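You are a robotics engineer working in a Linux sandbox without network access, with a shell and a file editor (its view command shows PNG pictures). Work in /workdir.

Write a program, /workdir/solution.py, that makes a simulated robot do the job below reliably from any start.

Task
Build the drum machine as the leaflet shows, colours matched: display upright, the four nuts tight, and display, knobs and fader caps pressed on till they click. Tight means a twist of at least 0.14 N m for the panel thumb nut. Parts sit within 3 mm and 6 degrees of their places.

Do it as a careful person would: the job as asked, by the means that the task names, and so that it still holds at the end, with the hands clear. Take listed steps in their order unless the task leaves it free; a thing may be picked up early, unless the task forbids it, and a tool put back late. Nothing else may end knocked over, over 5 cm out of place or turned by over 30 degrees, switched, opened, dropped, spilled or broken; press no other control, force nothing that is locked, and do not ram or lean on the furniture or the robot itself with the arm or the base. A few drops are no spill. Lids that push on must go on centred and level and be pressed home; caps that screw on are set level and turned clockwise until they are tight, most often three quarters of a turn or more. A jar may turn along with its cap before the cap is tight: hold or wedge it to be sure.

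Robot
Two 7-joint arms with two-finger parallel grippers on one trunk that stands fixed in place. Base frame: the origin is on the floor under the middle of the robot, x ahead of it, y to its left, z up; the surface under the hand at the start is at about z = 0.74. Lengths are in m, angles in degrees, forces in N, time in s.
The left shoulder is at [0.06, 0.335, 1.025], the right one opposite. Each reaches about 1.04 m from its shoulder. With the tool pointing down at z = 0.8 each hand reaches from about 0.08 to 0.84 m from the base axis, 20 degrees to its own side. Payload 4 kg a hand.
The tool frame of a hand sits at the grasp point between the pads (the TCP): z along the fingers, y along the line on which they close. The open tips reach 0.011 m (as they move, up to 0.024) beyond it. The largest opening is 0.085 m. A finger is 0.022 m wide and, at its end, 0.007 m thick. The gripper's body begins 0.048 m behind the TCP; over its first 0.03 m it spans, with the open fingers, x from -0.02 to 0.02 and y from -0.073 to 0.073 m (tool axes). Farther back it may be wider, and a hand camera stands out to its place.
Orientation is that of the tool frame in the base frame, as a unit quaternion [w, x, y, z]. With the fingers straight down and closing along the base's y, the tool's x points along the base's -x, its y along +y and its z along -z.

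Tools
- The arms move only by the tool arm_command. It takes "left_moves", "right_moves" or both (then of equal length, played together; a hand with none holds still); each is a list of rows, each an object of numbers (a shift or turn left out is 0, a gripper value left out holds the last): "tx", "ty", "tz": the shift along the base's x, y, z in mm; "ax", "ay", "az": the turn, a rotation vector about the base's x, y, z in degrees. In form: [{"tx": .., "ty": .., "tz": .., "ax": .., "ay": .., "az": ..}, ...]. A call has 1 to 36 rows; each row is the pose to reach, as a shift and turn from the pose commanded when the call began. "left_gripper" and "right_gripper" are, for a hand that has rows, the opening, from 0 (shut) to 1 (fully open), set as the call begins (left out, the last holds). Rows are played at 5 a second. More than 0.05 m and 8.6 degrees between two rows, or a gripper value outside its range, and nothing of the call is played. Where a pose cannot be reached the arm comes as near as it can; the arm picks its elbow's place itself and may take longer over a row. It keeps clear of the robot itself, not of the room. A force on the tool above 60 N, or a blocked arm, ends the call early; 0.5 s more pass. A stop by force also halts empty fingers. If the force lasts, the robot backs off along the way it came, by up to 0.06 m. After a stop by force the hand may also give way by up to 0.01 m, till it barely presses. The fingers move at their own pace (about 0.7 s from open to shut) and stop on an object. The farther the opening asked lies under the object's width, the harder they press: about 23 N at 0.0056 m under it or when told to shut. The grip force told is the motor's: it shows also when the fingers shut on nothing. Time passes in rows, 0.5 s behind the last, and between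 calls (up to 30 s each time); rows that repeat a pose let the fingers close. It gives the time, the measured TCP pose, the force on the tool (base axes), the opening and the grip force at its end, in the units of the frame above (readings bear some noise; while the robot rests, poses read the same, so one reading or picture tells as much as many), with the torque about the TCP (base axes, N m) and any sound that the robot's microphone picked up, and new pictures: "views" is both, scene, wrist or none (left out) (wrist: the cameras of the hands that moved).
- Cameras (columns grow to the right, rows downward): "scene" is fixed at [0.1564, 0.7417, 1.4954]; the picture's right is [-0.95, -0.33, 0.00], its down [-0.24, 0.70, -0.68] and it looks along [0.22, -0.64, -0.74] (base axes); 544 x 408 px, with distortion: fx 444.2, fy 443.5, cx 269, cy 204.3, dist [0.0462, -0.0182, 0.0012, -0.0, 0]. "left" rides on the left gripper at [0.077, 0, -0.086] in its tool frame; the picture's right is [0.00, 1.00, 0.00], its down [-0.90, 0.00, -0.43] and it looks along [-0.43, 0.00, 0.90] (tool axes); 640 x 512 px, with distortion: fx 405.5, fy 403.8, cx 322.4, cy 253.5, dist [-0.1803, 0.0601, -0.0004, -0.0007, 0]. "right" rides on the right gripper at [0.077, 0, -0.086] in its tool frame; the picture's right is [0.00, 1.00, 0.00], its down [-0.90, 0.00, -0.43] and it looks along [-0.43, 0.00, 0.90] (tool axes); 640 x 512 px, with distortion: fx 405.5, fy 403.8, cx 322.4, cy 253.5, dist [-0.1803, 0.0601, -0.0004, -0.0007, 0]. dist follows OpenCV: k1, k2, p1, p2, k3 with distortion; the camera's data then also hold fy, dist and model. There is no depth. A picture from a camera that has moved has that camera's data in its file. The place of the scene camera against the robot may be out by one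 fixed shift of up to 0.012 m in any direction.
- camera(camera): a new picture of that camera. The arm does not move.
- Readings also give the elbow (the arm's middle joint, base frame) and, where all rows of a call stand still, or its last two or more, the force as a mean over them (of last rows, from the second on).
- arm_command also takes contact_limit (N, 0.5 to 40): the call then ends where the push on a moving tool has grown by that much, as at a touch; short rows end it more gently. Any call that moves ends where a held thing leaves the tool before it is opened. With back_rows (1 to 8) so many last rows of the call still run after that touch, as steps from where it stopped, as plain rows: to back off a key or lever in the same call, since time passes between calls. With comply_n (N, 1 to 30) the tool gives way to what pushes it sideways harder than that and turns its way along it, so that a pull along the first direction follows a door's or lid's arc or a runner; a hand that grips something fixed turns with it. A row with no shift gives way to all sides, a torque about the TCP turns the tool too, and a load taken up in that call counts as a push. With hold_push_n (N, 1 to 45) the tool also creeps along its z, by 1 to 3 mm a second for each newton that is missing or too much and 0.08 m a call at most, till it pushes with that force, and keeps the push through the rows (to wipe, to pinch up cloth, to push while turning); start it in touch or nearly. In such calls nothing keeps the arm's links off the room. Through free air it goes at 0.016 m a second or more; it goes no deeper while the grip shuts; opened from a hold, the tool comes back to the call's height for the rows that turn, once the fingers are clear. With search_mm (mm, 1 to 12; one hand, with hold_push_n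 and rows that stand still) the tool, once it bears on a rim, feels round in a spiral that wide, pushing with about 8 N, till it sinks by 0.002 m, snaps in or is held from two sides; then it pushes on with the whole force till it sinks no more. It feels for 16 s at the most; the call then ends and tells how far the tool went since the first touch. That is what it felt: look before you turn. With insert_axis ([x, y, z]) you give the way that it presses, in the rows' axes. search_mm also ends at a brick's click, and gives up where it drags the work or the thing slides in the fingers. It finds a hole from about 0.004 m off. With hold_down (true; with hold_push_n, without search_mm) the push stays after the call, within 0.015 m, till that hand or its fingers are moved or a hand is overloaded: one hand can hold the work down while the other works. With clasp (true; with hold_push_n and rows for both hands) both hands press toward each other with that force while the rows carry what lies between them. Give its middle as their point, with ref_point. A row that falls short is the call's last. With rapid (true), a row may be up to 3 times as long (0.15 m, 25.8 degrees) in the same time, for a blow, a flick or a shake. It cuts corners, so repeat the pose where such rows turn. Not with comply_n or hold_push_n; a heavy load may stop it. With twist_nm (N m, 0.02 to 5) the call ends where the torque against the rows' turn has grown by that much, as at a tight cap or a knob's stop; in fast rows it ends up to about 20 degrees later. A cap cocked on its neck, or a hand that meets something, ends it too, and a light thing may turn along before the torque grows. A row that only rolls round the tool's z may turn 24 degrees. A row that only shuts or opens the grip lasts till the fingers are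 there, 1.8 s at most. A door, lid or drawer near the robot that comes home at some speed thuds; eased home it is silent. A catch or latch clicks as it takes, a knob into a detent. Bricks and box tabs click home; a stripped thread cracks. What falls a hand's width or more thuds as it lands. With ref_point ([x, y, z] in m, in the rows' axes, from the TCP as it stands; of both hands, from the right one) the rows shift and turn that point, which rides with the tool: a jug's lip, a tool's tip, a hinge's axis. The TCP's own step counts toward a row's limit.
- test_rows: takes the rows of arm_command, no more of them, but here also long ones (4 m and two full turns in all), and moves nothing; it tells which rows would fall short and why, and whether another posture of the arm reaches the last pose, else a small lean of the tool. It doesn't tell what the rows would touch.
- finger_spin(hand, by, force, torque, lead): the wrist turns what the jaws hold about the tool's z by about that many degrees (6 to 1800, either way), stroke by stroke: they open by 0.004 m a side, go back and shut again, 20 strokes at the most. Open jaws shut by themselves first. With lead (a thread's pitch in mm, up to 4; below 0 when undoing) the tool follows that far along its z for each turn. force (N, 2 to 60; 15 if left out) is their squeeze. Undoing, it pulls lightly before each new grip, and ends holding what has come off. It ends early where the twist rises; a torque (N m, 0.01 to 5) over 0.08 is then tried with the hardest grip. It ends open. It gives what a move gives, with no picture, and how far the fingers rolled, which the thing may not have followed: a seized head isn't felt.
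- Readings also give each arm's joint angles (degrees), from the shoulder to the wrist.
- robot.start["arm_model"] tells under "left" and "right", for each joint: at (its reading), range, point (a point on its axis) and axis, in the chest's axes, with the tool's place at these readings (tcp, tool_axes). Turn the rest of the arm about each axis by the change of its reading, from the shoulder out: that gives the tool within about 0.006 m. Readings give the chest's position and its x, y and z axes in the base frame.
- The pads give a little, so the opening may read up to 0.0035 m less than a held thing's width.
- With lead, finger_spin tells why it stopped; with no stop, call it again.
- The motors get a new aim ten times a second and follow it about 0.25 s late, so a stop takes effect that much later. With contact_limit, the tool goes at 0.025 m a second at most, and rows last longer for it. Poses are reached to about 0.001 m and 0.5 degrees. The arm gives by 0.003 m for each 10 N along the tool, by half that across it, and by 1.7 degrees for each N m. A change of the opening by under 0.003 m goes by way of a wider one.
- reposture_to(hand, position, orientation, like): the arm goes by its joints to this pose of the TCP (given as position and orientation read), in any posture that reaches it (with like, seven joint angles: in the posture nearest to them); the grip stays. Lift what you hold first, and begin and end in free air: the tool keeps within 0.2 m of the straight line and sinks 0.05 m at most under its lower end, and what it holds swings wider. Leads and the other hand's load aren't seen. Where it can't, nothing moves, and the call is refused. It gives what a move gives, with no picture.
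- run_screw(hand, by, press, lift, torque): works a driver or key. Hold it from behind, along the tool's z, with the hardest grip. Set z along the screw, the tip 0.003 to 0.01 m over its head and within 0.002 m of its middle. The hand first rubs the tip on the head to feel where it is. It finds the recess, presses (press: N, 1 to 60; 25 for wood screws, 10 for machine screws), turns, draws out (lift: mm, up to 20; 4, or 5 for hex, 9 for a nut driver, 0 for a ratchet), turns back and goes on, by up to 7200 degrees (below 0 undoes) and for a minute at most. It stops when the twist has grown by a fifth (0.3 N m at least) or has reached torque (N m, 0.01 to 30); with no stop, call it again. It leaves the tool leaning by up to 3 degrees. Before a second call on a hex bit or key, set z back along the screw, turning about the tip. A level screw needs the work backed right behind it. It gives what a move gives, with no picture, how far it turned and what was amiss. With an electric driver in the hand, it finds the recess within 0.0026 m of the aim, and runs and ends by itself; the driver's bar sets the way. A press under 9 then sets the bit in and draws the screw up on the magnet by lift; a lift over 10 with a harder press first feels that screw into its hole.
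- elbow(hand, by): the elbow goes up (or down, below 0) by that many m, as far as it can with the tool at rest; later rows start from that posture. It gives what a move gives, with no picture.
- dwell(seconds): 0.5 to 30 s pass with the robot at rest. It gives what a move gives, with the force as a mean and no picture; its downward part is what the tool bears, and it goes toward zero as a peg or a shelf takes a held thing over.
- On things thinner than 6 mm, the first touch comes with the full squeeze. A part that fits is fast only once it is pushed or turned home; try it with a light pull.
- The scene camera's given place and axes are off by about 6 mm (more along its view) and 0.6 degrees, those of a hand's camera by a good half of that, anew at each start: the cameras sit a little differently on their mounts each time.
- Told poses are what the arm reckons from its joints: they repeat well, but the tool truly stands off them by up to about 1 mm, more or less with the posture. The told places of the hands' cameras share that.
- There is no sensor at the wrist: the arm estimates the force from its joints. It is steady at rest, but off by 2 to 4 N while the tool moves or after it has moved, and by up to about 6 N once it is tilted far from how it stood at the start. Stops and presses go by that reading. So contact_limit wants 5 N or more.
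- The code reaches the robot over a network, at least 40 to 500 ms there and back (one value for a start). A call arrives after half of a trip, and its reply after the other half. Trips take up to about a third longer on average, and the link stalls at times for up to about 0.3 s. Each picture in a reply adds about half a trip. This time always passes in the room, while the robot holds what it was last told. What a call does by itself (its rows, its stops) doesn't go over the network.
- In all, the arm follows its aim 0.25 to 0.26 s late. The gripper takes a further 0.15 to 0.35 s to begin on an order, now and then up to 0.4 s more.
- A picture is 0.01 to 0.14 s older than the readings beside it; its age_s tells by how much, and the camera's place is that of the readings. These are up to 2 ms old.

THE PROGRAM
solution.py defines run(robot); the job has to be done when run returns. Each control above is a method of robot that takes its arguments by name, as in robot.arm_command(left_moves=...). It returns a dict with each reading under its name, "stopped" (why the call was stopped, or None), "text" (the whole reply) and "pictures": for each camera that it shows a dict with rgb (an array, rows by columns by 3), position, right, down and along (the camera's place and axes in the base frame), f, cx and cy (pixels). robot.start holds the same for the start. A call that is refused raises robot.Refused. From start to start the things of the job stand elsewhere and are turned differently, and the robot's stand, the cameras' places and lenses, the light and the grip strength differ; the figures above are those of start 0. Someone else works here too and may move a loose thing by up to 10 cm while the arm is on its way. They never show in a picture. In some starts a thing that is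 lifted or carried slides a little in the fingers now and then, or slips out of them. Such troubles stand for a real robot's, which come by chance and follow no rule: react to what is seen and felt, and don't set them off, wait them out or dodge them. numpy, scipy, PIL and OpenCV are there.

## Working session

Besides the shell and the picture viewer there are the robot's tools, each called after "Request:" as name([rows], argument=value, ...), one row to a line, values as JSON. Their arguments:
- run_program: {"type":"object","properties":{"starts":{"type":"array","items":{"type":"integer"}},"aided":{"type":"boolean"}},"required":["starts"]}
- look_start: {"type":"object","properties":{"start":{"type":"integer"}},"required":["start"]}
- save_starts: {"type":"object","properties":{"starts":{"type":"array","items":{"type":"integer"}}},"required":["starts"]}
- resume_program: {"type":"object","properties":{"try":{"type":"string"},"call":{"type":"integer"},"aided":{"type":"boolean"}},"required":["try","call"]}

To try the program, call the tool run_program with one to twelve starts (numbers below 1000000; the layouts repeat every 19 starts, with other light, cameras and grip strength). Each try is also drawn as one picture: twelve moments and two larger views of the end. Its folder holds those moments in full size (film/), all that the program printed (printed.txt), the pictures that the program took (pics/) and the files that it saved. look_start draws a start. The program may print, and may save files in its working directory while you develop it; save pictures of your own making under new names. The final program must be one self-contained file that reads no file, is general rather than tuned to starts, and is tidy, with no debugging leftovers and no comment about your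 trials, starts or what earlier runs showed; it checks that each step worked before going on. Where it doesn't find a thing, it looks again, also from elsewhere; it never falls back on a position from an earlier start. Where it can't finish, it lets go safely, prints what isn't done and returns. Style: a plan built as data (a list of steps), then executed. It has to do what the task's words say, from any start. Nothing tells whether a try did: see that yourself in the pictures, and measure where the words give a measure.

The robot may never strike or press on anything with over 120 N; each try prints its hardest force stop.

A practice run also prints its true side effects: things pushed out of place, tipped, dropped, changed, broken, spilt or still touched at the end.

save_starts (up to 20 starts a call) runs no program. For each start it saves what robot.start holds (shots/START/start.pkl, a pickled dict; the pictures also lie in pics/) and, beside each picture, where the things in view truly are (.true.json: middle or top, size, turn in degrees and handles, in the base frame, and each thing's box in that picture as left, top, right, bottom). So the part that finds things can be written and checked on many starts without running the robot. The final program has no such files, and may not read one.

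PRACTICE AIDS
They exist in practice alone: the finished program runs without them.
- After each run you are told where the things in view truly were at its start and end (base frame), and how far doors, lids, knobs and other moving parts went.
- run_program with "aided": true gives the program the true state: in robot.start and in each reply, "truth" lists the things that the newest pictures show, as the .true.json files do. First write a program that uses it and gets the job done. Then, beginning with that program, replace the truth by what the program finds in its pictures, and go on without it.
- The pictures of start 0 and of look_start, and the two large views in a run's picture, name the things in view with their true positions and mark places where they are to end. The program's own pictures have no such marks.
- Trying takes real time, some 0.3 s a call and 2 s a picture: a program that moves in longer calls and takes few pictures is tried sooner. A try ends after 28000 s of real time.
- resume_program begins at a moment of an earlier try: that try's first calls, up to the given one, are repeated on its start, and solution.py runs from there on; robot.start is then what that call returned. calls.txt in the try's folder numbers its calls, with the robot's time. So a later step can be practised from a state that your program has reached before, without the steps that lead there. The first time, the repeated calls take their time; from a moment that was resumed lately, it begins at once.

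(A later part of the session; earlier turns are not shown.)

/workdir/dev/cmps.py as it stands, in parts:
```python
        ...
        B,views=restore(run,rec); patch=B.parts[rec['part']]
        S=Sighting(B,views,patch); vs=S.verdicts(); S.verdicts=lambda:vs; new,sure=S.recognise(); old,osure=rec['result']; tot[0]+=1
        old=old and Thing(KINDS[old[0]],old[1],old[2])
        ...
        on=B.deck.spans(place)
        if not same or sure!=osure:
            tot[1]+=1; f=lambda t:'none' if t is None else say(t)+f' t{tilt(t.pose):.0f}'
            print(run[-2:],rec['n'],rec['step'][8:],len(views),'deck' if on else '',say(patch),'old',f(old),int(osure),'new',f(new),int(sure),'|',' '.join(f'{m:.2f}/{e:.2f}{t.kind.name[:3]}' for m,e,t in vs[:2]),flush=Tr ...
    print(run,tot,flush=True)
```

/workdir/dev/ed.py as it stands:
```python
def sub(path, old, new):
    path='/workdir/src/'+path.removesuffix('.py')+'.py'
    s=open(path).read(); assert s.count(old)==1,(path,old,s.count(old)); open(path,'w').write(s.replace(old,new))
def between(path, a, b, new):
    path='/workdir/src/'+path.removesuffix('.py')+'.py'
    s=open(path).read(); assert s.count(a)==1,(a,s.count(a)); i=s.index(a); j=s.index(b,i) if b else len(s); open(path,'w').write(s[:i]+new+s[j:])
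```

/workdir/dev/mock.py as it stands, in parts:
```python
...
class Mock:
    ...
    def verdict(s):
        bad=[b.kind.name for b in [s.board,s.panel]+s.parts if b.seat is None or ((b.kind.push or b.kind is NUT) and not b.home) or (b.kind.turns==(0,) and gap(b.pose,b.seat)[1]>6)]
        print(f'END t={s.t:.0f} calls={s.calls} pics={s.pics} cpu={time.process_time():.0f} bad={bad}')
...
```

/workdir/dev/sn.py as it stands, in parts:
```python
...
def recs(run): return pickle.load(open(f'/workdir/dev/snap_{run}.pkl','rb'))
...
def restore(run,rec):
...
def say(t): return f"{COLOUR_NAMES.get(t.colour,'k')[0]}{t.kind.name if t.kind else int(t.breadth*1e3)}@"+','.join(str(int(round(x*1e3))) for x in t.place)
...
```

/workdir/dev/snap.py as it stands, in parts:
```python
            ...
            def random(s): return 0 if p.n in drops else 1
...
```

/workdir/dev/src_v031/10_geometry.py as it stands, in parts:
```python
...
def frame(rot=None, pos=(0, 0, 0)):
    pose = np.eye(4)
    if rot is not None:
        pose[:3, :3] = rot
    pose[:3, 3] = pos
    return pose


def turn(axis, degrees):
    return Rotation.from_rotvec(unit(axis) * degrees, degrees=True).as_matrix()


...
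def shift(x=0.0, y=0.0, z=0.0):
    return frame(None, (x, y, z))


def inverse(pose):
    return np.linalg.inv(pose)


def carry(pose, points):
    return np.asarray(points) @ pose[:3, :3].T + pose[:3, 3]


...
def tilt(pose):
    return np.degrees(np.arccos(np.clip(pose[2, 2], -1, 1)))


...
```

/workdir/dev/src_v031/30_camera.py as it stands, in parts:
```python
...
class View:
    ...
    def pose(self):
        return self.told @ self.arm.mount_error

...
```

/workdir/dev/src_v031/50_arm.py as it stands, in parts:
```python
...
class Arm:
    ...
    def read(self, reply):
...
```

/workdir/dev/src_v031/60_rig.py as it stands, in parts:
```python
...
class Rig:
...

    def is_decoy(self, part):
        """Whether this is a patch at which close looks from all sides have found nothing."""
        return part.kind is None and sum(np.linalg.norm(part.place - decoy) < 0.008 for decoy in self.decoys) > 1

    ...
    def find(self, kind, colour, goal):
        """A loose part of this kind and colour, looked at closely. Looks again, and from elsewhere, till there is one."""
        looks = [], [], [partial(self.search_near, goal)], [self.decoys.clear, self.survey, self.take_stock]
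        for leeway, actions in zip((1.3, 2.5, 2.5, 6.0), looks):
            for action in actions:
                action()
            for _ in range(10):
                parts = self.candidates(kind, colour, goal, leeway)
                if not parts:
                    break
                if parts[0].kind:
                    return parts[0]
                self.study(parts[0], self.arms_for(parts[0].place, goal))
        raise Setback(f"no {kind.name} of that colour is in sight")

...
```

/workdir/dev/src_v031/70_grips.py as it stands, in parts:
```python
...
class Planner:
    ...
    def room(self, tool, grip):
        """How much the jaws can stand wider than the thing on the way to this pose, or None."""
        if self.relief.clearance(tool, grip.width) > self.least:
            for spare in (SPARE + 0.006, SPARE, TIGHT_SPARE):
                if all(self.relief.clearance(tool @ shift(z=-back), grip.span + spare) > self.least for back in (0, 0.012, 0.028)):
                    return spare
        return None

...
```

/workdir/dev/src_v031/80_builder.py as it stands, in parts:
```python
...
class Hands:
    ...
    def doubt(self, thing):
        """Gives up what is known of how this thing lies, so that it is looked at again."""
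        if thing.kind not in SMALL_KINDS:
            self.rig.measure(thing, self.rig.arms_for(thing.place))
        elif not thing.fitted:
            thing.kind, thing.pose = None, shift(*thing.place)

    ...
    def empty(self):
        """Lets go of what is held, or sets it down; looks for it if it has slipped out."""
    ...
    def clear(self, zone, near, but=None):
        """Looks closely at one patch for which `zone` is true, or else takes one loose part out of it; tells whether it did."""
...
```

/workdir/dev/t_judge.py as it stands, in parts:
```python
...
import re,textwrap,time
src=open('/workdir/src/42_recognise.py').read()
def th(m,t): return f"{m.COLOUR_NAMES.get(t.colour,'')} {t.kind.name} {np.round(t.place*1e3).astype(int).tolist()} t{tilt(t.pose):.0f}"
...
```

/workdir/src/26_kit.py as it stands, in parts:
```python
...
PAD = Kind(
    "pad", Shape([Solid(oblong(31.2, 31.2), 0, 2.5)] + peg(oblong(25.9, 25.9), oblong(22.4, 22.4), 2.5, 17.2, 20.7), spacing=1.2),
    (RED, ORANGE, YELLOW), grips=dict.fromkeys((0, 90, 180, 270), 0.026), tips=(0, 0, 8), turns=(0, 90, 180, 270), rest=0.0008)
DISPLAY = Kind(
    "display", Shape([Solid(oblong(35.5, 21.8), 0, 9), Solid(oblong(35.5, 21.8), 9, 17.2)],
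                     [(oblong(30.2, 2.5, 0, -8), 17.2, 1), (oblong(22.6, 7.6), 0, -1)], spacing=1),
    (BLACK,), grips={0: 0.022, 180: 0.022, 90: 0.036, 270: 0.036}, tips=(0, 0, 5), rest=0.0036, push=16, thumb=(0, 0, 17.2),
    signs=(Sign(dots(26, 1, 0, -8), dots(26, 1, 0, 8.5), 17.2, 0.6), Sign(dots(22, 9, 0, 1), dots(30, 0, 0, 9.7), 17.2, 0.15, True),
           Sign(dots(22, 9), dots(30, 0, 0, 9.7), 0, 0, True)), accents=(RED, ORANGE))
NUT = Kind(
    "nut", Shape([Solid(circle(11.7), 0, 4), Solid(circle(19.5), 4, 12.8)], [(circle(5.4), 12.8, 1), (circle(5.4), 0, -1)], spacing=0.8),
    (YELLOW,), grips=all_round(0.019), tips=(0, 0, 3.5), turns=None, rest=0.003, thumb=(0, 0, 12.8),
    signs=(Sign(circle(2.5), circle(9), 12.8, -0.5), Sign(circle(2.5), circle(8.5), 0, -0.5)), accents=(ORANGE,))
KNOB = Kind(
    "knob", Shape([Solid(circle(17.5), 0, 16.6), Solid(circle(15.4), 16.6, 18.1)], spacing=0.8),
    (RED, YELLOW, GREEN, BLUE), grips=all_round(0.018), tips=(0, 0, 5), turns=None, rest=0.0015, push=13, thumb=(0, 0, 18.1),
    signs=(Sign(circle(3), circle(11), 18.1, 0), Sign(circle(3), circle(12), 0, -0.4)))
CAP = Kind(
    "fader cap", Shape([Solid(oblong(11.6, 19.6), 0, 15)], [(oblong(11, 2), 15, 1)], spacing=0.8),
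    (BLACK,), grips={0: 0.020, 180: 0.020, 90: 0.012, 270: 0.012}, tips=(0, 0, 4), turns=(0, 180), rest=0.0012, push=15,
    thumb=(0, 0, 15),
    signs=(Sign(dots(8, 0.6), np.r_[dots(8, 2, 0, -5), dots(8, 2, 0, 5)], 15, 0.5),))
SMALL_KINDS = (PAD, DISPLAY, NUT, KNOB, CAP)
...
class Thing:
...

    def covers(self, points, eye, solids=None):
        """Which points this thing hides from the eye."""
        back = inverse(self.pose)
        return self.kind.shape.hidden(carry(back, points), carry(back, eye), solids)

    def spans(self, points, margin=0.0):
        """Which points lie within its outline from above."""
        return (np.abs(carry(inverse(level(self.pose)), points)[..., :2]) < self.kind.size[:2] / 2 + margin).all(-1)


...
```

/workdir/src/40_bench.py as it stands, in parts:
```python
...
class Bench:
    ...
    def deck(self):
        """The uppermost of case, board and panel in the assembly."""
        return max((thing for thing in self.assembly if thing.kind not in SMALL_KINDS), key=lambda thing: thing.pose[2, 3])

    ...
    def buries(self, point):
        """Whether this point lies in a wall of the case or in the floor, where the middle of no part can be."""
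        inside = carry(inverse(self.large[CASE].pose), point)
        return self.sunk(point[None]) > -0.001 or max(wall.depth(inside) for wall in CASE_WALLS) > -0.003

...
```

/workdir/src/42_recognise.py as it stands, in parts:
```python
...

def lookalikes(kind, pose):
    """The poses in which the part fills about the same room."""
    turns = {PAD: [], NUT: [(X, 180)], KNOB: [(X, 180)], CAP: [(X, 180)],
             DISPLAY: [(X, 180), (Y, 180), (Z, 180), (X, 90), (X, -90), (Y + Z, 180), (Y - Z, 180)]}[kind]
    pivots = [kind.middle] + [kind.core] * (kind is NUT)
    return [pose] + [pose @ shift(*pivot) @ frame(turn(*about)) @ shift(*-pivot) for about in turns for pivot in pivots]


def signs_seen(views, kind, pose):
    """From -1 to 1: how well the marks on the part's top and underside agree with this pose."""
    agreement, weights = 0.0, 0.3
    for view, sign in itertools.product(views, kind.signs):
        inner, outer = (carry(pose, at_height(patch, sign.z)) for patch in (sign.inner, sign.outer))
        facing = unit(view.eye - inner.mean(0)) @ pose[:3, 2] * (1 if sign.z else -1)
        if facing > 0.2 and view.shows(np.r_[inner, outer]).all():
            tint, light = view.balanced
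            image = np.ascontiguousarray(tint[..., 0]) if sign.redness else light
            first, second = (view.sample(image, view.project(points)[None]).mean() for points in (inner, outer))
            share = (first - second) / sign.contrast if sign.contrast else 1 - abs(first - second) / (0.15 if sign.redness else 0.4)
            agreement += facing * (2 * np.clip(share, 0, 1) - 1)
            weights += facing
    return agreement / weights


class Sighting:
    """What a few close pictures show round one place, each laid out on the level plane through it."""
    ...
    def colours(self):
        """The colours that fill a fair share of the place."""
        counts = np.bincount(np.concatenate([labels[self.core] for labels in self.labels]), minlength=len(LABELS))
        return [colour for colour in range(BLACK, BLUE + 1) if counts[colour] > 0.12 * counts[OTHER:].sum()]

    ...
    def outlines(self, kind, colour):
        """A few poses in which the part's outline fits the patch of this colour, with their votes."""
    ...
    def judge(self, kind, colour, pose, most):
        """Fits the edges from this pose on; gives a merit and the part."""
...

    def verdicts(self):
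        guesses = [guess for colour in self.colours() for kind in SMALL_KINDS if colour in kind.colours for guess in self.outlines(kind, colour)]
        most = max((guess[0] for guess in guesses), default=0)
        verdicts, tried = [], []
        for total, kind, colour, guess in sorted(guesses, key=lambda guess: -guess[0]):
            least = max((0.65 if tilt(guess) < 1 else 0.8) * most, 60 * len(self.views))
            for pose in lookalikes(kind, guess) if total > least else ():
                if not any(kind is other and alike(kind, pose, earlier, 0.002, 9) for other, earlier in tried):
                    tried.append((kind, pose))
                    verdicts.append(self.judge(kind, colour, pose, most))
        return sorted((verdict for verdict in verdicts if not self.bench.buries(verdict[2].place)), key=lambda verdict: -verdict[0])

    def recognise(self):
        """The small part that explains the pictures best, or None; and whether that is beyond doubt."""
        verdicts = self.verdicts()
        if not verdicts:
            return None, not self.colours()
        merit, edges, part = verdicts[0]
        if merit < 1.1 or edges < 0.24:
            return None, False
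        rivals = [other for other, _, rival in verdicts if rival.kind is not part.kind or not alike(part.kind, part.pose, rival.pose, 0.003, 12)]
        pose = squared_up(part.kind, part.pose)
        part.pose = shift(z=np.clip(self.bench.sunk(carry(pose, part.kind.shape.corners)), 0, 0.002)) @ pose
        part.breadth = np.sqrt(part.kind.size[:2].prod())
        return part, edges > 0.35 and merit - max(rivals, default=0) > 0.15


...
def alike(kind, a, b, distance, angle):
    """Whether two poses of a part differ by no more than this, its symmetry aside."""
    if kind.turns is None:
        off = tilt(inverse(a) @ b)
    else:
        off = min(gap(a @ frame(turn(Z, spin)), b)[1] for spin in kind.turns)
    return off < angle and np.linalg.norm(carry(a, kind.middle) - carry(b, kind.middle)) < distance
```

```bash
cd /workdir/dev; cat > pol.py <<'EOF'
from sn import *
import time
rng=np.random.default_rng(0)
for run in sys.argv[1:]:
    n=0
    for rec in recs(run):
        if rec['what']!='sight' or 'result' not in rec: continue
        B,views=restore(run,rec); patch=B.parts[rec['part']]
        S=Sighting(B,views,patch); got=[]; j=S.judge
        S.judge=lambda *a:(got.append(a[3]),j(*a))[1]
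        t0=time.time(); vs=S.verdicts(); t1=time.time(); n+=1
        if not vs or vs[0][0]>1.6 or vs[0][0]<0.7: continue
        best=list(vs); tops=[]
        for v in vs:
            if not any(v[2].kind is o[2].kind and alike(v[2].kind,v[2].pose,o[2].pose,.004,25) for o in tops): tops.append(v)
        for m,e,t in tops[:3]:
            k=t.kind
            for ax,(d,a) in itertools.product((X,Y,Z,-X,-Y,-Z),((0.003,0),(0,25))):
                c=carry(t.pose,k.middle); rot=turn(ax,a)@t.pose[:3,:3]
                r=j(k,t.colour,frame(rot,c+ax*d-rot@k.middle),got[0])
                if not B.buries(r[2].place): best.append(r)
        best.sort(key=lambda v:-v[0]); f=lambda v:f'{v[0]:.2f}/{v[1]:.2f} {say(v[2])} t{tilt(v[2].pose):.0f}'
        print(run[-2:],rec['n'],len(views),'deck' if B.deck.spans(patch.place) else '',f(vs[0]),'=>' if best[0][0]>vs[0][0]+.08 else '~',f(best[0]),f'{t1-t0:.1f}s {time.time()-t1:.1f}s',flush=True)
    print(run,n)
EOF
(python pol.py 031_start80 031_start78 026_start60 026_start63 026_start65 > cmpA.log 2>&1 &); timeout 570 python pol.py 031_start82 031_start88 026_start66 026_start67 026_start69 > cmpB.log 2>&1;  cat cmpA.log cmpB.log | cut -c1-200
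```

```text
80 53 2  0.93/0.29 rpad@465,319,765 t4 => 1.13/0.29 rpad@467,321,765 t112 0.2s 0.8s
80 67 2  1.16/0.20 rpad@468,316,766 t29 ~ 1.16/0.20 rpad@468,316,766 t29 0.2s 0.8s
80 78 2  1.22/0.24 rpad@400,109,764 t24 ~ 1.22/0.27 rpad@400,108,767 t31 0.2s 0.9s
80 79 3  1.14/0.23 rpad@401,108,764 t15 ~ 1.14/0.23 rpad@401,108,763 t14 0.2s 1.2s
80 81 2  1.59/0.58 rpad@401,108,763 t99 ~ 1.59/0.58 rpad@401,108,763 t99 0.2s 0.8s
80 116 2  0.87/0.23 rpad@377,55,761 t22 => 1.16/0.24 rpad@378,56,763 t22 0.2s 0.9s
80 127 2  1.26/0.28 rpad@377,55,765 t21 ~ 1.28/0.33 rpad@379,56,765 t85 0.2s 0.8s
80 128 3  1.11/0.24 rpad@378,55,763 t139 ~ 1.13/0.27 rpad@379,52,765 t17 0.2s 1.1s
80 153 2  1.20/0.27 rpad@378,54,763 t16 ~ 1.21/0.28 rpad@378,54,763 t13 0.2s 0.8s
80 154 3  1.05/0.18 rpad@381,54,765 t22 ~ 1.05/0.18 rpad@381,54,765 t22 0.3s 1.2s
80 182 2 deck 1.53/0.51 rpad@462,193,781 t16 => 1.75/0.72 rpad@463,192,781 t21 0.3s 1.5s
80 252 2  1.12/0.23 rpad@369,46,762 t18 => 1.23/0.25 rpad@369,46,763 t15 0.2s 0.6s
80 253 3  1.14/0.25 rpad@370,46,763 t18 ~ 1.16/0.27 rpad@370,45,764 t14 0.3s 1.1s
80 296 2  1.22/0.28 rpad@379,47,765 t19 ~ 1.23/0.28 rpad@378,46,763 t16 0.2s 0.7s
80 310 2  1.53/0.53 rpad@370,46,763 t99 ~ 1.53/0.53 rpad@370,46,763 t99 0.2s 0.8s
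80 323 2  1.56/0.55 rpad@369,44,763 t99 ~ 1.56/0.55 rpad@369,44,763 t99 0.1s 0.9s
80 333 2  1.57/0.56 rpad@367,47,763 t99 ~ 1.57/0.56 rpad@367,47,763 t99 0.2s 0.8s
80 428 2  1.07/0.22 rpad@367,42,762 t18 ~ 1.09/0.22 rpad@367,42,762 t17 0.2s 0.9s
80 429 3  1.55/0.55 rpad@369,44,764 t123 ~ 1.56/0.55 rpad@369,44,764 t123 0.2s 1.3s
80 574 2  1.27/0.36 ynut@401,162,758 t76 => 1.88/0.70 ynut@400,163,758 t91 0.5s 0.7s
80 656 2  1.40/0.44 ynut@400,185,757 t78 => 1.49/0.48 ynut@402,184,757 t85 0.3s 0.8s
80 813 2  1.25/0.36 kfader cap@277,-162,746 t5 => 1.70/0.72 kfader cap@278,-160,747 t1 0.8s 0.6s
80 814 3  1.42/0.47 kfader cap@278,-161,746 t3 => 1.85/0.82 kfader cap@278,-160,747 t0 0.3s 0.8s
80 985 2  1.21/0.49 kfader cap@409,-64,754 t92 => 1.75/0.71 kfader cap@409,-63,755 t92 0.2s 0.7s
80 1014 2  1.48/0.59 kfader cap@403,-27,755 t87 => 1.68/0.67 kfader cap@404,-26,755 t92 0.3s 0.6s
80 1015 3  1.57/0.58 kfader cap@404,-26,755 t92 => 1.66/0.65 kfader cap@404,-26,755 t90 0.3s 0.8s
031_start80 101
78 53 2  1.57/0.57 rpad@420,254,760 t0 ~ 1.57/0.57 rpad@420,254,760 t0 0.1s 0.8s
78 66 2  1.40/0.45 rpad@453,205,759 t174 => 1.76/0.70 rpad@453,206,758 t178 0.2s 0.8s
78 82 2  0.94/0.32 rpad@459,219,764 t81 => 1.14/0.38 rpad@458,218,763 t81 0.2s 0.8s
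78 83 3  0.95/0.14 rpad@460,217,766 t17 ~ 1.02/0.16 rpad@458,217,762 t100 0.2s 1.3s
78 95 2  1.58/0.57 rpad@426,155,763 t99 ~ 1.58/0.57 rpad@426,155,763 t99 0.2s 0.9s
78 105 2  1.06/0.22 rpad@468,18,760 t6 ~ 1.06/0.23 rpad@468,18,760 t6 0.1s 0.6s
78 106 3  1.53/0.53 rpad@468,16,762 t99 ~ 1.53/0.53 rpad@468,16,762 t99 0.3s 1.4s
78 116 2  1.20/0.28 rpad@467,8,768 t22 => 1.29/0.32 rpad@468,9,765 t83 0.2s 0.9s
78 117 3  1.11/0.33 rpad@467,9,763 t83 ~ 1.16/0.22 rpad@466,10,765 t20 0.2s 1.3s
78 155 2  1.46/0.47 rpad@520,77,785 t11 ~ 1.46/0.47 rpad@520,77,785 t11 0.3s 1.5s
78 204 2  1.18/0.35 ypad@464,213,760 t164 => 1.83/0.80 ypad@464,212,759 t179 0.2s 0.9s
78 205 3  1.17/0.20 ypad@464,214,767 t30 ~ 1.17/0.30 ypad@465,215,765 t141 0.3s 1.4s
78 207 2  1.17/0.23 ypad@462,210,768 t32 ~ 1.22/0.28 ypad@462,211,770 t31 0.3s 1.0s
78 220 2  1.58/0.58 ypad@423,152,763 t99 ~ 1.58/0.58 ypad@423,152,763 t99 0.2s 1.0s
78 305 2  1.43/0.49 ypad@457,528,757 t29 => 1.63/0.62 ypad@458,528,758 t25 0.2s 0.9s
78 306 3  1.57/0.56 ypad@457,528,758 t24 ~ 1.57/0.56 ypad@457,528,758 t24 0.3s 1.3s
78 329 2  1.53/0.53 kdisplay@340,68,748 t8 => 1.69/0.58 kdisplay@340,68,750 t8 0.8s 1.0s
78 422 3  1.45/0.30 ynut@363,330,750 t108 => 1.53/0.39 ynut@365,330,750 t79 0.8s 1.0s
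78 711 2  0.80/0.19 bknob@506,60,771 t41 ~ 0.84/0.23 bknob@506,60,770 t37 0.3s 1.5s
78 752 2  1.24/0.31 kfader cap@405,-281,755 t9 => 1.68/0.72 kfader cap@406,-279,756 t1 0.2s 0.6s
031_start78 60
60 51 2  1.44/0.44 opad@437,346,759 t1 ~ 1.44/0.44 opad@437,346,759 t1 0.1s 0.9s
60 72 2  1.45/0.45 rpad@420,400,759 t1 ~ 1.45/0.45 rpad@420,400,759 t1 0.2s 0.9s
60 82 2  1.44/0.45 opad@346,221,755 t19 ~ 1.44/0.45 opad@346,221,755 t19 0.2s 0.9s
60 97 2  1.51/0.51 ypad@382,299,759 t0 ~ 1.51/0.51 ypad@382,299,759 t0 0.2s 0.9s
60 337 2 deck 1.09/0.33 ynut@681,-117,788 t57 => 1.21/0.33 ynut@681,-117,788 t35 0.3s 1.5s
026_start60 27
63 41 2  1.52/0.51 rpad@310,198,760 t0 ~ 1.52/0.51 rpad@310,198,760 t0 0.1s 0.9s
63 74 2  1.59/0.59 ypad@257,21,757 t21 ~ 1.59/0.59 ypad@257,21,757 t21 0.2s 1.0s
63 119 2  1.55/0.55 ypad@302,401,759 t0 ~ 1.55/0.55 ypad@302,401,759 t0 0.2s 0.8s
63 323 2  1.49/0.43 ynut@252,333,750 t90 => 1.85/0.62 ynut@252,333,749 t89 0.5s 0.7s
026_start63 27
65 72 2  1.55/0.54 rpad@357,317,757 t26 ~ 1.55/0.54 rpad@357,317,757 t26 0.2s 0.9s
65 106 2  1.55/0.55 ypad@358,396,758 t35 ~ 1.55/0.55 ypad@358,396,758 t35 0.2s 0.9s
65 374 2  1.52/0.65 bknob@345,34,748 t87 ~ 1.52/0.58 bknob@346,34,749 t96 0.2s 0.7s
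65 375 3  1.59/0.48 bknob@346,34,749 t89 ~ 1.62/0.53 bknob@347,34,749 t91 0.2s 1.1s
026_start65 26
82 52 2  1.42/0.48 opad@250,404,757 t22 => 1.53/0.51 opad@250,404,756 t21 0.1s 0.7s
82 53 3  1.54/0.53 opad@250,404,756 t21 ~ 1.54/0.53 opad@250,404,756 t21 0.2s 1.1s
82 123 2 deck 1.20/0.58 opad@476,10,796 t0 ~ 1.20/0.58 opad@476,10,796 t0 0.2s 1.5s
82 124 3 deck 1.17/0.55 opad@476,10,796 t0 ~ 1.17/0.55 opad@476,10,796 t0 0.3s 2.3s
82 126 2 deck 1.54/0.55 opad@475,16,773 t0 => 1.72/0.73 opad@475,17,775 t0 0.2s 1.4s
82 166 2  1.18/0.38 ypad@357,39,760 t158 => 1.70/0.66 ypad@357,40,760 t179 0.2s 0.8s
82 177 2  1.54/0.55 ypad@363,-188,763 t99 ~ 1.54/0.55 ypad@363,-188,763 t99 0.2s 0.8s
82 242 2  1.35/0.23 kdisplay@365,193,757 t2 ~ 1.38/0.31 kdisplay@366,195,757 t4 1.2s 0.9s
82 256 2  1.04/0.12 kdisplay@422,99,775 t2 ~ 1.08/0.13 kdisplay@422,99,778 t2 1.5s 1.5s
82 263 2  1.13/0.54 kfader cap@244,-245,744 t168 => 1.69/0.66 kfader cap@245,-244,746 t2 0.2s 0.7s
82 278 2  1.18/0.19 yknob@251,333,748 t1 ~ 1.24/0.43 ynut@251,332,747 t21 0.5s 0.7s
82 419 2  1.55/0.56 ypad@322,409,760 t1 ~ 1.55/0.56 ypad@322,409,760 t1 0.2s 0.8s
82 432 2 deck 1.28/0.32 ypad@427,-12,778 t4 => 1.68/0.65 ypad@426,-12,779 t22 0.3s 1.5s
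82 481 2  1.30/0.27 kdisplay@502,-153,772 t115 ~ 1.32/0.29 kdisplay@505,-153,773 t115 2.0s 1.6s
031_start82 90
88 114 2  1.54/0.54 rpad@438,399,760 t0 ~ 1.54/0.54 rpad@438,399,760 t0 0.2s 0.8s
88 124 2  1.51/0.51 opad@410,566,757 t19 ~ 1.51/0.52 opad@410,566,757 t19 0.2s 0.8s
88 440 2 deck 1.19/0.43 yknob@592,182,785 t144 => 1.43/0.57 ynut@593,184,783 t23 1.5s 1.7s
88 441 3 deck 1.34/0.49 ynut@593,185,784 t28 => 1.74/0.56 ynut@594,184,787 t156 1.9s 2.5s
88 468 3  0.92/0.17 kdisplay@659,-321,743 t122 ~ 0.92/0.17 kdisplay@659,-321,743 t122 1.1s 1.4s
88 524 2  1.08/0.31 kdisplay@400,-321,745 t115 ~ 1.08/0.31 kdisplay@399,-321,745 t115 1.0s 1.0s
88 525 3  0.90/0.18 kdisplay@402,-322,742 t155 ~ 0.95/0.25 kdisplay@402,-320,746 t111 1.8s 1.5s
88 527 2  0.77/0.19 kdisplay@427,-323,744 t141 => 0.95/0.27 kdisplay@428,-320,743 t116 1.3s 1.0s
88 528 3  1.03/0.24 kdisplay@431,-321,744 t116 ~ 1.04/0.23 kdisplay@431,-321,744 t116 1.5s 1.4s
88 530 2  1.34/0.29 kdisplay@408,-317,750 t87 ~ 1.35/0.25 kdisplay@411,-319,751 t171 1.0s 1.0s
88 617 2  1.23/0.30 kdisplay@692,-319,747 t177 ~ 1.23/0.30 kdisplay@692,-319,747 t177 1.0s 0.9s
88 634 2  0.87/0.13 kdisplay@397,-321,742 t98 ~ 0.93/0.16 kdisplay@397,-321,746 t115 1.0s 0.9s
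88 635 3  1.02/0.26 kdisplay@397,-322,743 t157 ~ 1.03/0.26 kdisplay@398,-322,743 t157 1.0s 1.4s
88 637 2  0.98/0.32 kdisplay@442,-321,743 t116 ~ 0.98/0.32 kdisplay@442,-321,743 t116 1.2s 1.0s
88 638 3  1.05/0.35 kdisplay@427,-321,745 t118 ~ 1.05/0.35 kdisplay@427,-321,745 t118 1.3s 1.3s
88 640 2  1.37/0.29 kdisplay@418,-317,750 t88 ~ 1.40/0.29 kdisplay@417,-319,748 t178 1.0s 1.0s
88 641 3  1.07/0.24 kdisplay@424,-321,745 t117 ~ 1.10/0.25 kdisplay@425,-321,744 t115 1.4s 1.4s
88 643 2  0.97/0.28 kdisplay@429,-324,746 t155 => 1.17/0.24 kdisplay@429,-325,755 t115 1.3s 1.0s
88 644 3  1.01/0.25 kdisplay@413,-322,742 t155 ~ 1.02/0.26 kdisplay@410,-322,742 t155 1.4s 1.4s
88 735 2  0.95/0.32 kdisplay@694,-322,741 t152 ~ 0.95/0.32 kdisplay@694,-322,741 t152 0.7s 0.9s
88 736 3  0.96/0.27 kdisplay@691,-322,742 t152 ~ 0.96/0.27 kdisplay@691,-322,742 t152 1.3s 1.4s
88 783 2  0.77/0.11 opad@716,-346,749 t4 => 1.02/0.12 opad@716,-345,753 t6 0.2s 1.0s
88 784 3  1.00/0.09 opad@717,-345,755 t24 ~ 1.07/0.09 opad@717,-346,757 t27 1.6s 1.5s
88 786 2  0.85/0.20 kdisplay@580,-321,744 t121 ~ 0.92/0.30 kdisplay@578,-320,745 t115 1.3s 1.0s
88 787 3  0.71/0.11 kdisplay@583,-321,743 t112 ~ 0.77/0.12 kdisplay@586,-322,742 t109 1.8s 1.4s
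88 814 3  0.93/0.16 kdisplay@618,-321,742 t125 ~ 0.97/0.18 kdisplay@614,-321,743 t122 1.8s 1.5s
031_start88 76
66 41 2  1.60/0.59 rpad@403,296,760 t0 ~ 1.60/0.59 rpad@403,296,760 t0 0.2s 0.7s
66 51 2  1.54/0.53 opad@516,574,758 t26 ~ 1.54/0.53 opad@516,574,758 t26 0.2s 0.9s
66 155 2  1.13/0.37 kdisplay@397,112,756 t14 => 1.65/0.54 kdisplay@397,114,757 t7 1.3s 1.0s
026_start66 28
67 117 2  1.49/0.48 rpad@577,356,759 t0 ~ 1.49/0.49 rpad@577,356,759 t0 0.2s 0.9s
67 147 2  1.58/0.58 rpad@521,179,759 t1 ~ 1.58/0.58 rpad@521,179,759 t1 0.2s 1.0s
67 167 2  1.57/0.57 opad@474,275,760 t1 ~ 1.58/0.57 opad@474,275,760 t1 0.1s 0.8s
67 187 2  1.42/0.41 ypad@450,342,756 t18 ~ 1.43/0.42 ypad@450,342,756 t18 0.2s 0.9s
026_start67 31
69 89 2  1.57/0.57 rpad@438,399,759 t1 ~ 1.58/0.58 rpad@438,399,759 t1 0.1s 0.9s
026_start69 22
```

```bash
cd /workdir/dev; python - <<'EOF'
from ed import *
between('42_recognise.py','def lookalikes(kind, pose):','def signs_seen','''def lookalikes(kind, pose):
    """The poses in which the part fills about the same room."""
    turns = {PAD: [(X, 180), (X, 99), (X, -99), (Y, 99), (Y, -99)], NUT: [(X, 180)], KNOB: [(X, 180)], CAP: [(X, 180)],
             DISPLAY: [(X, 180), (Y, 180), (Z, 180), (X, 90), (X, -90), (Y + Z, 180), (Y - Z, 180)]}[kind]
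    pivots = [kind.middle] + [kind.core] * (kind is NUT)
    return [pose @ shift(*pivot) @ frame(turn(*about)) @ shift(*-pivot) for about in turns for pivot in pivots]


def neighbouring(kind, pose):
    """The poses that lie a small shift or turn away from this one."""
    centre = shift(*carry(pose, kind.middle))
    changes = [change for axis in (X, Y, Z, -X, -Y, -Z) for change in (shift(*0.003 * axis), frame(turn(axis, 25)))]
    return [centre @ change @ inverse(centre) @ pose for change in changes]


''')
between('42_recognise.py','    def verdicts(self):','    def recognise','''    def verdicts(self):
        """Merit, share of edges and part for each explanation that was tried, the best first. Tries more while none is good."""
        guesses = [guess for colour in self.colours() for kind in SMALL_KINDS if colour in kind.colours for guess in self.outlines(kind, colour)]
        most = max((guess[0] for guess in guesses), default=0)
        starts = [(kind, colour, pose) for total, kind, colour, guess in sorted(guesses, key=lambda guess: -guess[0])
                  if total > max((0.65 if tilt(guess) < 1 else 0.8) * most, 60 * len(self.views)) for pose in [guess, *lookalikes(kind, guess)]]
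        verdicts, tried = [], []
        for _ in range(4):
            for kind, colour, pose in starts:
                if not any(kind is other and alike(kind, pose, earlier, 0.002, 9) for other, earlier in tried):
                    tried.append((kind, pose))
                    verdicts.append(self.judge(kind, colour, pose, most))
            verdicts = sorted((verdict for verdict in verdicts if not self.bench.buries(verdict[2].place)), key=lambda verdict: -verdict[0])
            if not verdicts or verdicts[0][0] > 1.65:
                break
            leaders = []
            for _, _, part in verdicts:
                if len(leaders) < 3 and not any(part.kind is other.kind and alike(part.kind, part.pose, other.pose, 0.004, 25) for other in leaders):
                    leaders.append(part)
            starts = [(part.kind, part.colour, pose) for part in leaders
                      for pose in lookalikes(part.kind, part.pose) + neighbouring(part.kind, part.pose)]
        return verdicts

''')
s=open('cmps.py').read()
s=s.replace("S=Sighting(B,views,patch); vs=S.verdicts();","t0=time.time(); S=Sighting(B,views,patch); vs=S.verdicts(); T.append(time.time()-t0);").replace("from sn import *","from sn import *\nimport time\nT=[]").replace("print(run,tot,flush=True)","print(run,tot,np.round([np.mean(T),np.max(T)],1),flush=True)").replace("if not same or sure!=osure:","if not same or sure!=osure or (vs and vs[0][0]<1.4):").replace("tot[1]+=1;","tot[1]+=not same;").replace("'deck' if on else ''","'deck' if on else '','SAME' if same else ''")
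open('cmps.py','w').write(s)
EOF
export ONLY='range(11)'; (python cmps.py 031_start80 031_start78 026_start60 026_start63 026_start65 > cmpA.log 2>&1 &); (python cmps.py 031_start82 031_start88 026_start66 026_start67 026_start69 > cmpB.log 2>&1 &); sleep 560; cat cmpA.log cmpB.log | cut -c1-200
```

```text
80 53 rear red pad 2   r36@464,322,758 old none 0 new rpad@467,319,759 t179 1 | 1.73/0.69pad 1.47/0.47pad
80 67 rear red pad 2   r35@466,317,758 old none 0 new rpad@467,317,760 t178 1 | 1.70/0.66pad 1.43/0.45pad
80 78 rear red pad 2   r31@400,106,765 old none 0 new rpad@401,109,763 t99 1 | 1.73/0.64pad 1.49/0.46pad
80 79 rear red pad 3   r31@400,106,765 old none 0 new rpad@401,108,763 t99 1 | 1.65/0.55pad 1.51/0.43pad
80 116 rear red pad 2   r31@380,54,765 old none 0 new rpad@379,54,763 t99 1 | 1.69/0.62pad 1.22/0.24pad
80 127 rear red pad 2   r31@380,54,765 old rpad@377,55,766 t21 0 new rpad@378,54,763 t99 1 | 1.74/0.65pad 1.74/0.65pad
80 128 rear red pad 3   r31@380,54,765 old none 0 new rpad@378,53,763 t99 1 | 1.75/0.65pad 1.75/0.65pad
80 153 rear red pad 2   r31@380,54,765 old rpad@378,54,764 t16 0 new rpad@379,54,763 t99 1 | 1.70/0.63pad 1.36/0.42pad
80 154 rear red pad 3   r31@380,54,765 old none 0 new rpad@379,53,763 t100 1 | 1.73/0.63pad 1.64/0.55pad
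80 252 front red pad 2   r31@372,46,765 old none 0 new rpad@370,45,763 t99 1 | 1.74/0.66pad 1.48/0.45pad
80 253 front red pad 3   r31@372,46,765 old rpad@370,46,763 t18 0 new rpad@370,45,763 t100 1 | 1.78/0.71pad 1.78/0.71pad
80 296 front red pad 2   r29@378,46,758 old rpad@379,47,765 t19 0 new rpad@379,46,764 t106 1 | 1.52/0.47pad 1.44/0.49pad
80 428 display 2   r33@370,39,758 old none 0 new rpad@369,44,764 t122 1 | 1.59/0.54pad 1.53/0.54pad
80 540 front left nut 2   y16@434,253,758 old ynut@435,254,753 t0 0 new ynut@435,254,755 t179 1 | 1.79/0.66nut 1.62/0.52nut
80 541 front left nut 3   y16@434,253,758 old ynut@435,254,753 t0 0 new ynut@435,254,755 t179 1 | 1.80/0.63nut 1.64/0.52nut
80 552 front left nut 2   y19@408,90,756 old ynut@409,90,753 t0 0 new ynut@409,90,755 t179 1 | 1.83/0.67nut 1.48/0.68nut
80 553 front left nut 3   y19@408,90,756 old ynut@409,90,753 t0 1 new ynut@409,90,755 t179 1 | 1.82/0.66nut 1.48/0.67nut
80 563 front left nut 2 deck  y19@459,252,784 old ynut@459,252,782 t0 0 new ynut@459,252,784 t179 1 | 1.78/0.67nut 1.28/0.54nut
80 574 front left nut 2   y19@400,162,761 old ynut@401,162,759 t76 0 new ynut@400,163,759 t91 1 | 1.88/0.70nut 1.56/0.40nut
80 656 front right nut 2  SAME y13@398,183,758 old ynut@400,185,759 t78 1 new ynut@400,185,759 t78 0 | 1.40/0.44nut 1.38/0.44nut
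80 813 blue knob 2   k17@279,-162,749 old kfader cap@277,-162,747 t0 0 new kfader cap@278,-160,747 t0 1 | 1.70/0.72fad 1.49/0.37fad
80 985 middle fader cap 2   k16@409,-63,758 old kfader cap@409,-64,756 t92 0 new kfader cap@409,-63,755 t92 0 | 1.75/0.71fad 1.74/0.70fad
80 1014 middle fader cap 2   k16@404,-27,758 old kfader cap@403,-27,756 t87 0 new kfader cap@404,-26,755 t92 0 | 1.68/0.67fad 1.67/0.67fad
031_start80 [101, 22] [1.8 7.4]
78 82 rear red pad 2   r31@456,218,765 old none 0 new rpad@459,218,763 t99 1 | 1.63/0.57pad 1.63/0.57pad
78 83 rear red pad 3   r31@456,218,765 old none 0 new rpad@459,218,763 t99 1 | 1.66/0.57pad 1.13/0.17pad
78 105 rear red pad 2   r31@468,14,765 old none 0 new rpad@468,16,763 t99 1 | 1.61/0.52pad 1.61/0.52pad
78 116 rear red pad 2   r31@468,10,765 old rpad@467,8,768 t22 0 new rpad@465,9,763 t99 1 | 1.64/0.54pad 1.49/0.41pad
78 117 rear red pad 3   r31@468,10,765 old rpad@467,9,765 t83 0 new rpad@465,8,763 t99 1 | 1.68/0.57pad 1.66/0.55pad
78 155 rear red pad 2  SAME r36@515,74,764 old rpad@520,77,785 t11 1 new rpad@520,77,785 t11 0 | 1.46/0.47pad 1.46/0.47pad
78 204 rear yellow pad 2   y35@460,214,758 old ypad@464,213,762 t164 0 new ypad@464,212,759 t179 1 | 1.83/0.80pad 1.83/0.80pad
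78 205 rear yellow pad 3   y35@460,214,758 old none 0 new ypad@464,212,759 t179 1 | 1.71/0.67pad 1.28/0.33pad
78 207 rear yellow pad 2   y35@464,212,758 old none 0 new ypad@464,212,759 t179 1 | 1.76/0.73pad 1.76/0.73pad
78 305 front yellow pad 2  SAME y34@457,526,752 old ypad@457,528,759 t29 0 new ypad@458,528,758 t25 1 | 1.63/0.62pad 1.61/0.60pad
78 421 front left nut 2   y17@362,329,749 old ynut@363,330,750 t77 0 new ynut@365,330,750 t89 1 | 1.65/0.58nut 1.21/0.26nut
78 422 front left nut 3   y17@362,329,749 old ynut@363,330,751 t108 0 new ynut@365,330,750 t86 1 | 1.65/0.45nut 1.63/0.44nut
78 556 rear right nut 2   y12@495,160,758 old ynut@497,161,760 t112 0 new ynut@498,162,758 t89 1 | 1.73/0.69nut 1.32/0.32nut
78 711 blue knob 2  SAME b14@496,51,758 old none 0 new none 0 | 0.83/0.23kno 0.80/0.21kno
78 752 middle fader cap 2   k15@404,-280,758 old kfader cap@405,-281,757 t9 0 new kfader cap@406,-279,756 t0 1 | 1.68/0.72fad 1.46/0.36fad
78 753 middle fader cap 3  SAME k15@404,-280,758 old kfader cap@406,-279,756 t0 0 new kfader cap@406,-279,756 t0 1 | 1.77/0.74fad 1.77/0.74fad
031_start78 [60, 12] [1.9 7.6]
60 257 front right nut 2   y17@339,68,749 old ynut@340,67,744 t0 0 new ynut@340,67,747 t177 1 | 1.71/0.52nut 1.40/0.61nut
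60 337 rear right nut 2 deck  y19@684,-115,783 old none 0 new ynut@680,-115,788 t0 1 | 1.47/0.72nut 1.47/0.72nut
026_start60 [27, 2] [1.9 7.6]
63 323 rear right nut 2   y17@250,333,749 old yknob@251,333,752 t27 0 new ynut@252,333,750 t90 1 | 1.83/0.61nut 1.49/0.43nut
026_start63 [27, 1] [1.8 7.6]
026_start65 [26, 0] [1.7 7.6]
82 123 rear orange pad 2 deck SAME o35@474,11,772 old opad@476,10,796 t0 0 new opad@476,10,796 t0 0 | 1.20/0.58pad 1.20/0.58pad
82 124 rear orange pad 3 deck SAME o35@474,11,772 old opad@476,10,796 t0 1 new opad@476,10,796 t0 0 | 1.17/0.55pad 1.17/0.54pad
82 166 rear yellow pad 2   y35@353,39,758 old ypad@357,39,762 t158 0 new ypad@357,40,760 t179 1 | 1.70/0.66pad 1.22/0.29pad
82 242 front orange pad 2   r20@362,191,758 old none 0 new kdisplay@366,196,757 t0 1 | 1.68/0.54dis 1.53/0.48dis
82 256 front orange pad 2  SAME g17@420,119,758 old none 0 new none 0 | 1.08/0.13dis 1.07/0.14dis
82 263 front orange pad 2   k16@247,-244,749 old kfader cap@244,-245,746 t168 0 new kfader cap@245,-244,747 t0 0 | 1.69/0.66fad 1.56/0.70fad
82 278 front orange pad 2   y16@249,334,749 old none 0 new ynut@251,332,748 t21 0 | 1.24/0.43nut 1.24/0.40nut
82 432 front yellow pad 2 deck  y32@426,-11,771 old ypad@426,-13,779 t15 0 new ypad@426,-12,779 t22 1 | 1.68/0.65pad 1.32/0.37pad
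82 466 display 2  SAME g9@453,-134,758 old none 0 new none 1 | 
82 467 display 3  SAME g9@453,-134,758 old none 0 new none 1 | 
82 481 display 2   k12@500,-147,758 old kdisplay@504,-152,772 t115 0 new kdisplay@505,-153,773 t115 0 | 1.32/0.29dis 1.30/0.27dis
82 533 display 3 deck  r10@484,-19,772 old kdisplay@479,4,792 t0 0 new kdisplay@478,4,793 t0 1 | 1.70/0.47dis 1.42/0.29dis
82 963 right fader cap 2  SAME k11@546,-147,758 old none 0 new none 0 | 0.98/0.51fad 0.97/0.41fad
82 995 right fader cap 3  SAME k9@415,-147,758 old none 0 new none 0 | 0.71/0.23fad 0.70/0.19fad
031_start82 [90, 7] [1.6 8.6]
88 230 rear left nut 2 deck  y14@685,262,786 old ynut@684,262,782 t0 1 new ynut@685,262,784 t179 1 | 1.80/0.65nut 1.78/0.63nut
88 240 rear left nut 2 deck  y19@695,268,784 old none 0 new ynut@694,268,785 t179 1 | 1.70/0.59nut 1.12/0.52kno
88 241 rear left nut 3 deck  y19@695,268,784 old none 0 new ynut@694,268,784 t179 1 | 1.75/0.61nut 1.08/0.42kno
88 377 front right nut 2 deck  y15@641,226,786 old ynut@642,227,782 t0 0 new ynut@642,227,784 t179 1 | 1.82/0.65nut 1.60/0.49nut
88 378 front right nut 3 deck  y15@641,226,786 old ynut@642,227,782 t0 1 new ynut@642,228,784 t179 1 | 1.83/0.64nut 1.47/0.64nut
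88 440 rear right nut 2 deck  y12@594,181,786 old yknob@592,183,787 t135 0 new ynut@594,184,787 t159 0 | 1.74/0.61nut 1.60/0.61nut
88 441 rear right nut 3 deck  y12@594,181,786 old yknob@592,183,786 t148 0 new ynut@594,184,787 t158 1 | 1.76/0.59nut 1.56/0.40nut
88 467 rear right nut 2  SAME k12@662,-317,749 old none 0 new none 0 | 1.01/0.30dis 0.95/0.21dis
88 468 rear right nut 3  SAME k12@662,-317,749 old none 0 new none 0 | 0.92/0.17dis 0.92/0.22dis
88 524 rear right nut 2  SAME k25@397,-316,749 old none 0 new none 0 | 1.08/0.31dis 1.08/0.31dis
88 525 rear right nut 3  SAME k25@397,-316,749 old none 0 new none 0 | 0.97/0.25dis 0.95/0.25dis
88 527 rear right nut 2  SAME o14@439,-326,749 old none 0 new none 0 | 0.98/0.32dis 0.97/0.36dis
88 528 rear right nut 3  SAME o14@439,-326,749 old none 0 new none 0 | 1.04/0.23dis 1.03/0.24dis
88 530 rear right nut 2   k17@389,-316,749 old kdisplay@408,-317,751 t87 0 new kdisplay@411,-319,752 t171 0 | 1.35/0.25dis 1.34/0.29dis
88 617 rear right nut 2  SAME k10@702,-313,749 old kdisplay@692,-319,749 t177 0 new kdisplay@692,-319,749 t177 0 | 1.23/0.30dis 1.21/0.30dis
88 618 rear right nut 3  SAME k10@702,-313,749 old none 0 new none 0 | 0.91/0.25dis 0.90/0.16dis
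88 634 rear right nut 2  SAME k23@395,-316,749 old none 0 new none 0 | 1.08/0.32dis 1.07/0.32dis
88 635 rear right nut 3  SAME k23@395,-316,749 old none 0 new none 0 | 1.03/0.26dis 1.03/0.24dis
88 637 rear right nut 2  SAME o13@446,-325,749 old none 0 new none 0 | 1.00/0.37dis 1.00/0.38dis
88 638 rear right nut 3  SAME o13@446,-325,749 old none 0 new none 0 | 1.05/0.35dis 1.05/0.35dis
88 640 rear right nut 2   k19@429,-318,749 old kdisplay@418,-317,751 t88 0 new kdisplay@415,-317,751 t88 0 | 1.40/0.29dis 1.40/0.29dis
88 641 rear right nut 3  SAME k19@429,-318,749 old none 0 new none 0 | 1.10/0.25dis 1.07/0.23dis
88 643 rear right nut 2   k19@434,-319,749 old none 0 new kdisplay@429,-325,755 t115 0 | 1.17/0.24dis 1.09/0.24dis
88 644 rear right nut 3  SAME k19@434,-319,749 old none 0 new none 0 | 1.06/0.25dis 1.02/0.26dis
88 735 green knob 2  SAME o10@715,-321,749 old none 0 new none 0 | 0.96/0.32dis 0.95/0.32dis
88 736 green knob 3  SAME o10@715,-321,749 old none 0 new none 0 | 0.96/0.27dis 0.96/0.27dis
88 783 green knob 2   o10@714,-321,749 old none 0 new opad@715,-346,754 t164 0 | 1.14/0.26pad 1.13/0.26pad
88 784 green knob 3  SAME o10@714,-321,749 old none 0 new none 0 | 1.09/0.14pad 1.08/0.13pad
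88 786 green knob 2  SAME k9@595,-316,749 old none 0 new none 0 | 0.93/0.29dis 0.92/0.30dis
88 787 green knob 3  SAME k9@595,-316,749 old none 0 new none 0 | 0.84/0.15dis 0.82/0.15dis
88 813 green knob 2  SAME k10@639,-317,749 old none 0 new none 0 | 1.04/0.30dis 0.99/0.21dis
88 814 green knob 3  SAME k10@639,-317,749 old none 0 new none 0 | 0.97/0.18dis 0.96/0.18dis
031_start88 [76, 11] [2.  8.6]
66 155 display 2  SAME k13@409,115,758 old kdisplay@397,112,758 t14 0 new kdisplay@397,114,759 t7 1 | 1.65/0.54dis 1.54/0.43dis
026_start66 [28, 0] [2.  8.6]
026_start67 [31, 0] [1.9 8.6]
026_start69 [22, 0] [1.8 8.6]
```

```bash
cd /workdir/dev; python - <<'EOF'
from ed import *
sub('42_recognise.py','merit < 1.1 or edges < 0.24','merit < 1.1 or edges < 0.32')
sub('42_recognise.py','return part, edges > 0.35 and merit - max(rivals, default=0) > 0.15','return part, edges > 0.4 and merit - max(rivals, default=0) > 0.15')
sub('26_kit.py','''    def covers(self, points, eye, solids=None):''','''    def blur(self):
        """Makes a mere patch of colour of it again."""
        self.kind, self.pose = None, shift(*self.place)

    def covers(self, points, eye, solids=None):''')
sub('80_builder.py','''            thing.kind, thing.pose = None, shift(*thing.place)''','''            thing.blur()''')
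sub('60_rig.py','''    def is_decoy(self, part):''','''    def reconsider(self, colour):
        """Gives up what the loose parts of this colour were taken for, and which patches were found empty."""
        self.decoys.clear()
        for part in self.bench.parts:
            if part.colour == colour and not part.fitted:
                part.blur()

    def is_decoy(self, part):''')
sub('60_rig.py','[self.decoys.clear, self.survey, self.take_stock]','[self.survey, self.take_stock, partial(self.reconsider, colour)]')
EOF
(python snap.py 026_start57 026_start58 026_start71 > snapA.log 2>&1; python cmp.py 026_start57 026_start58 026_start71 026_start60 026_start63 026_start65 > cmpA.log 2>&1 ) & (python snap.py 026_start73 026_start74 026_start75 > snapB.log 2>&1; python cmp.py 026_start73 026_start74 026_start75 026_start66 026_start67 026_start69 > cmpB.log 2>&1); wait; cat snapA.log snapB.log cmpA.log cmpB.log | cut -c1-200
```

```text
026_start57 got to 438 of 440 48
026_start58 got to 597 of 599 96
026_start71 got to 466 of 469 56
026_start73 got to 406 of 409 45
026_start74 got to 493 of 495 61
026_start75 got to 475 of 478 57
026_start57 [24, 0, 0]
58 418 search rear right nut + y14@P[110,73] -
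58 432 study rear right nut + y20@P[121,70] - y15@P[127,71]
58 435 study rear right nut + y9@P[129,80] -
026_start58 [46, 3, 1]
71 243 study front left nut + k10@P[-103,-21] k9@P[-69,-66] -
026_start71 [28, 2, 0]
026_start60 [25, 0, 0]
026_start63 [27, 0, 0]
026_start65 [26, 0, 0]
026_start73 [22, 0, 0]
026_start74 [31, 0, 0]
026_start75 [30, 0, 0]
026_start66 [30, 0, 0]
67 290 study rear left nut + k9@P[-85,58] -
026_start67 [32, 1, 0]
026_start69 [23, 0, 0]
```

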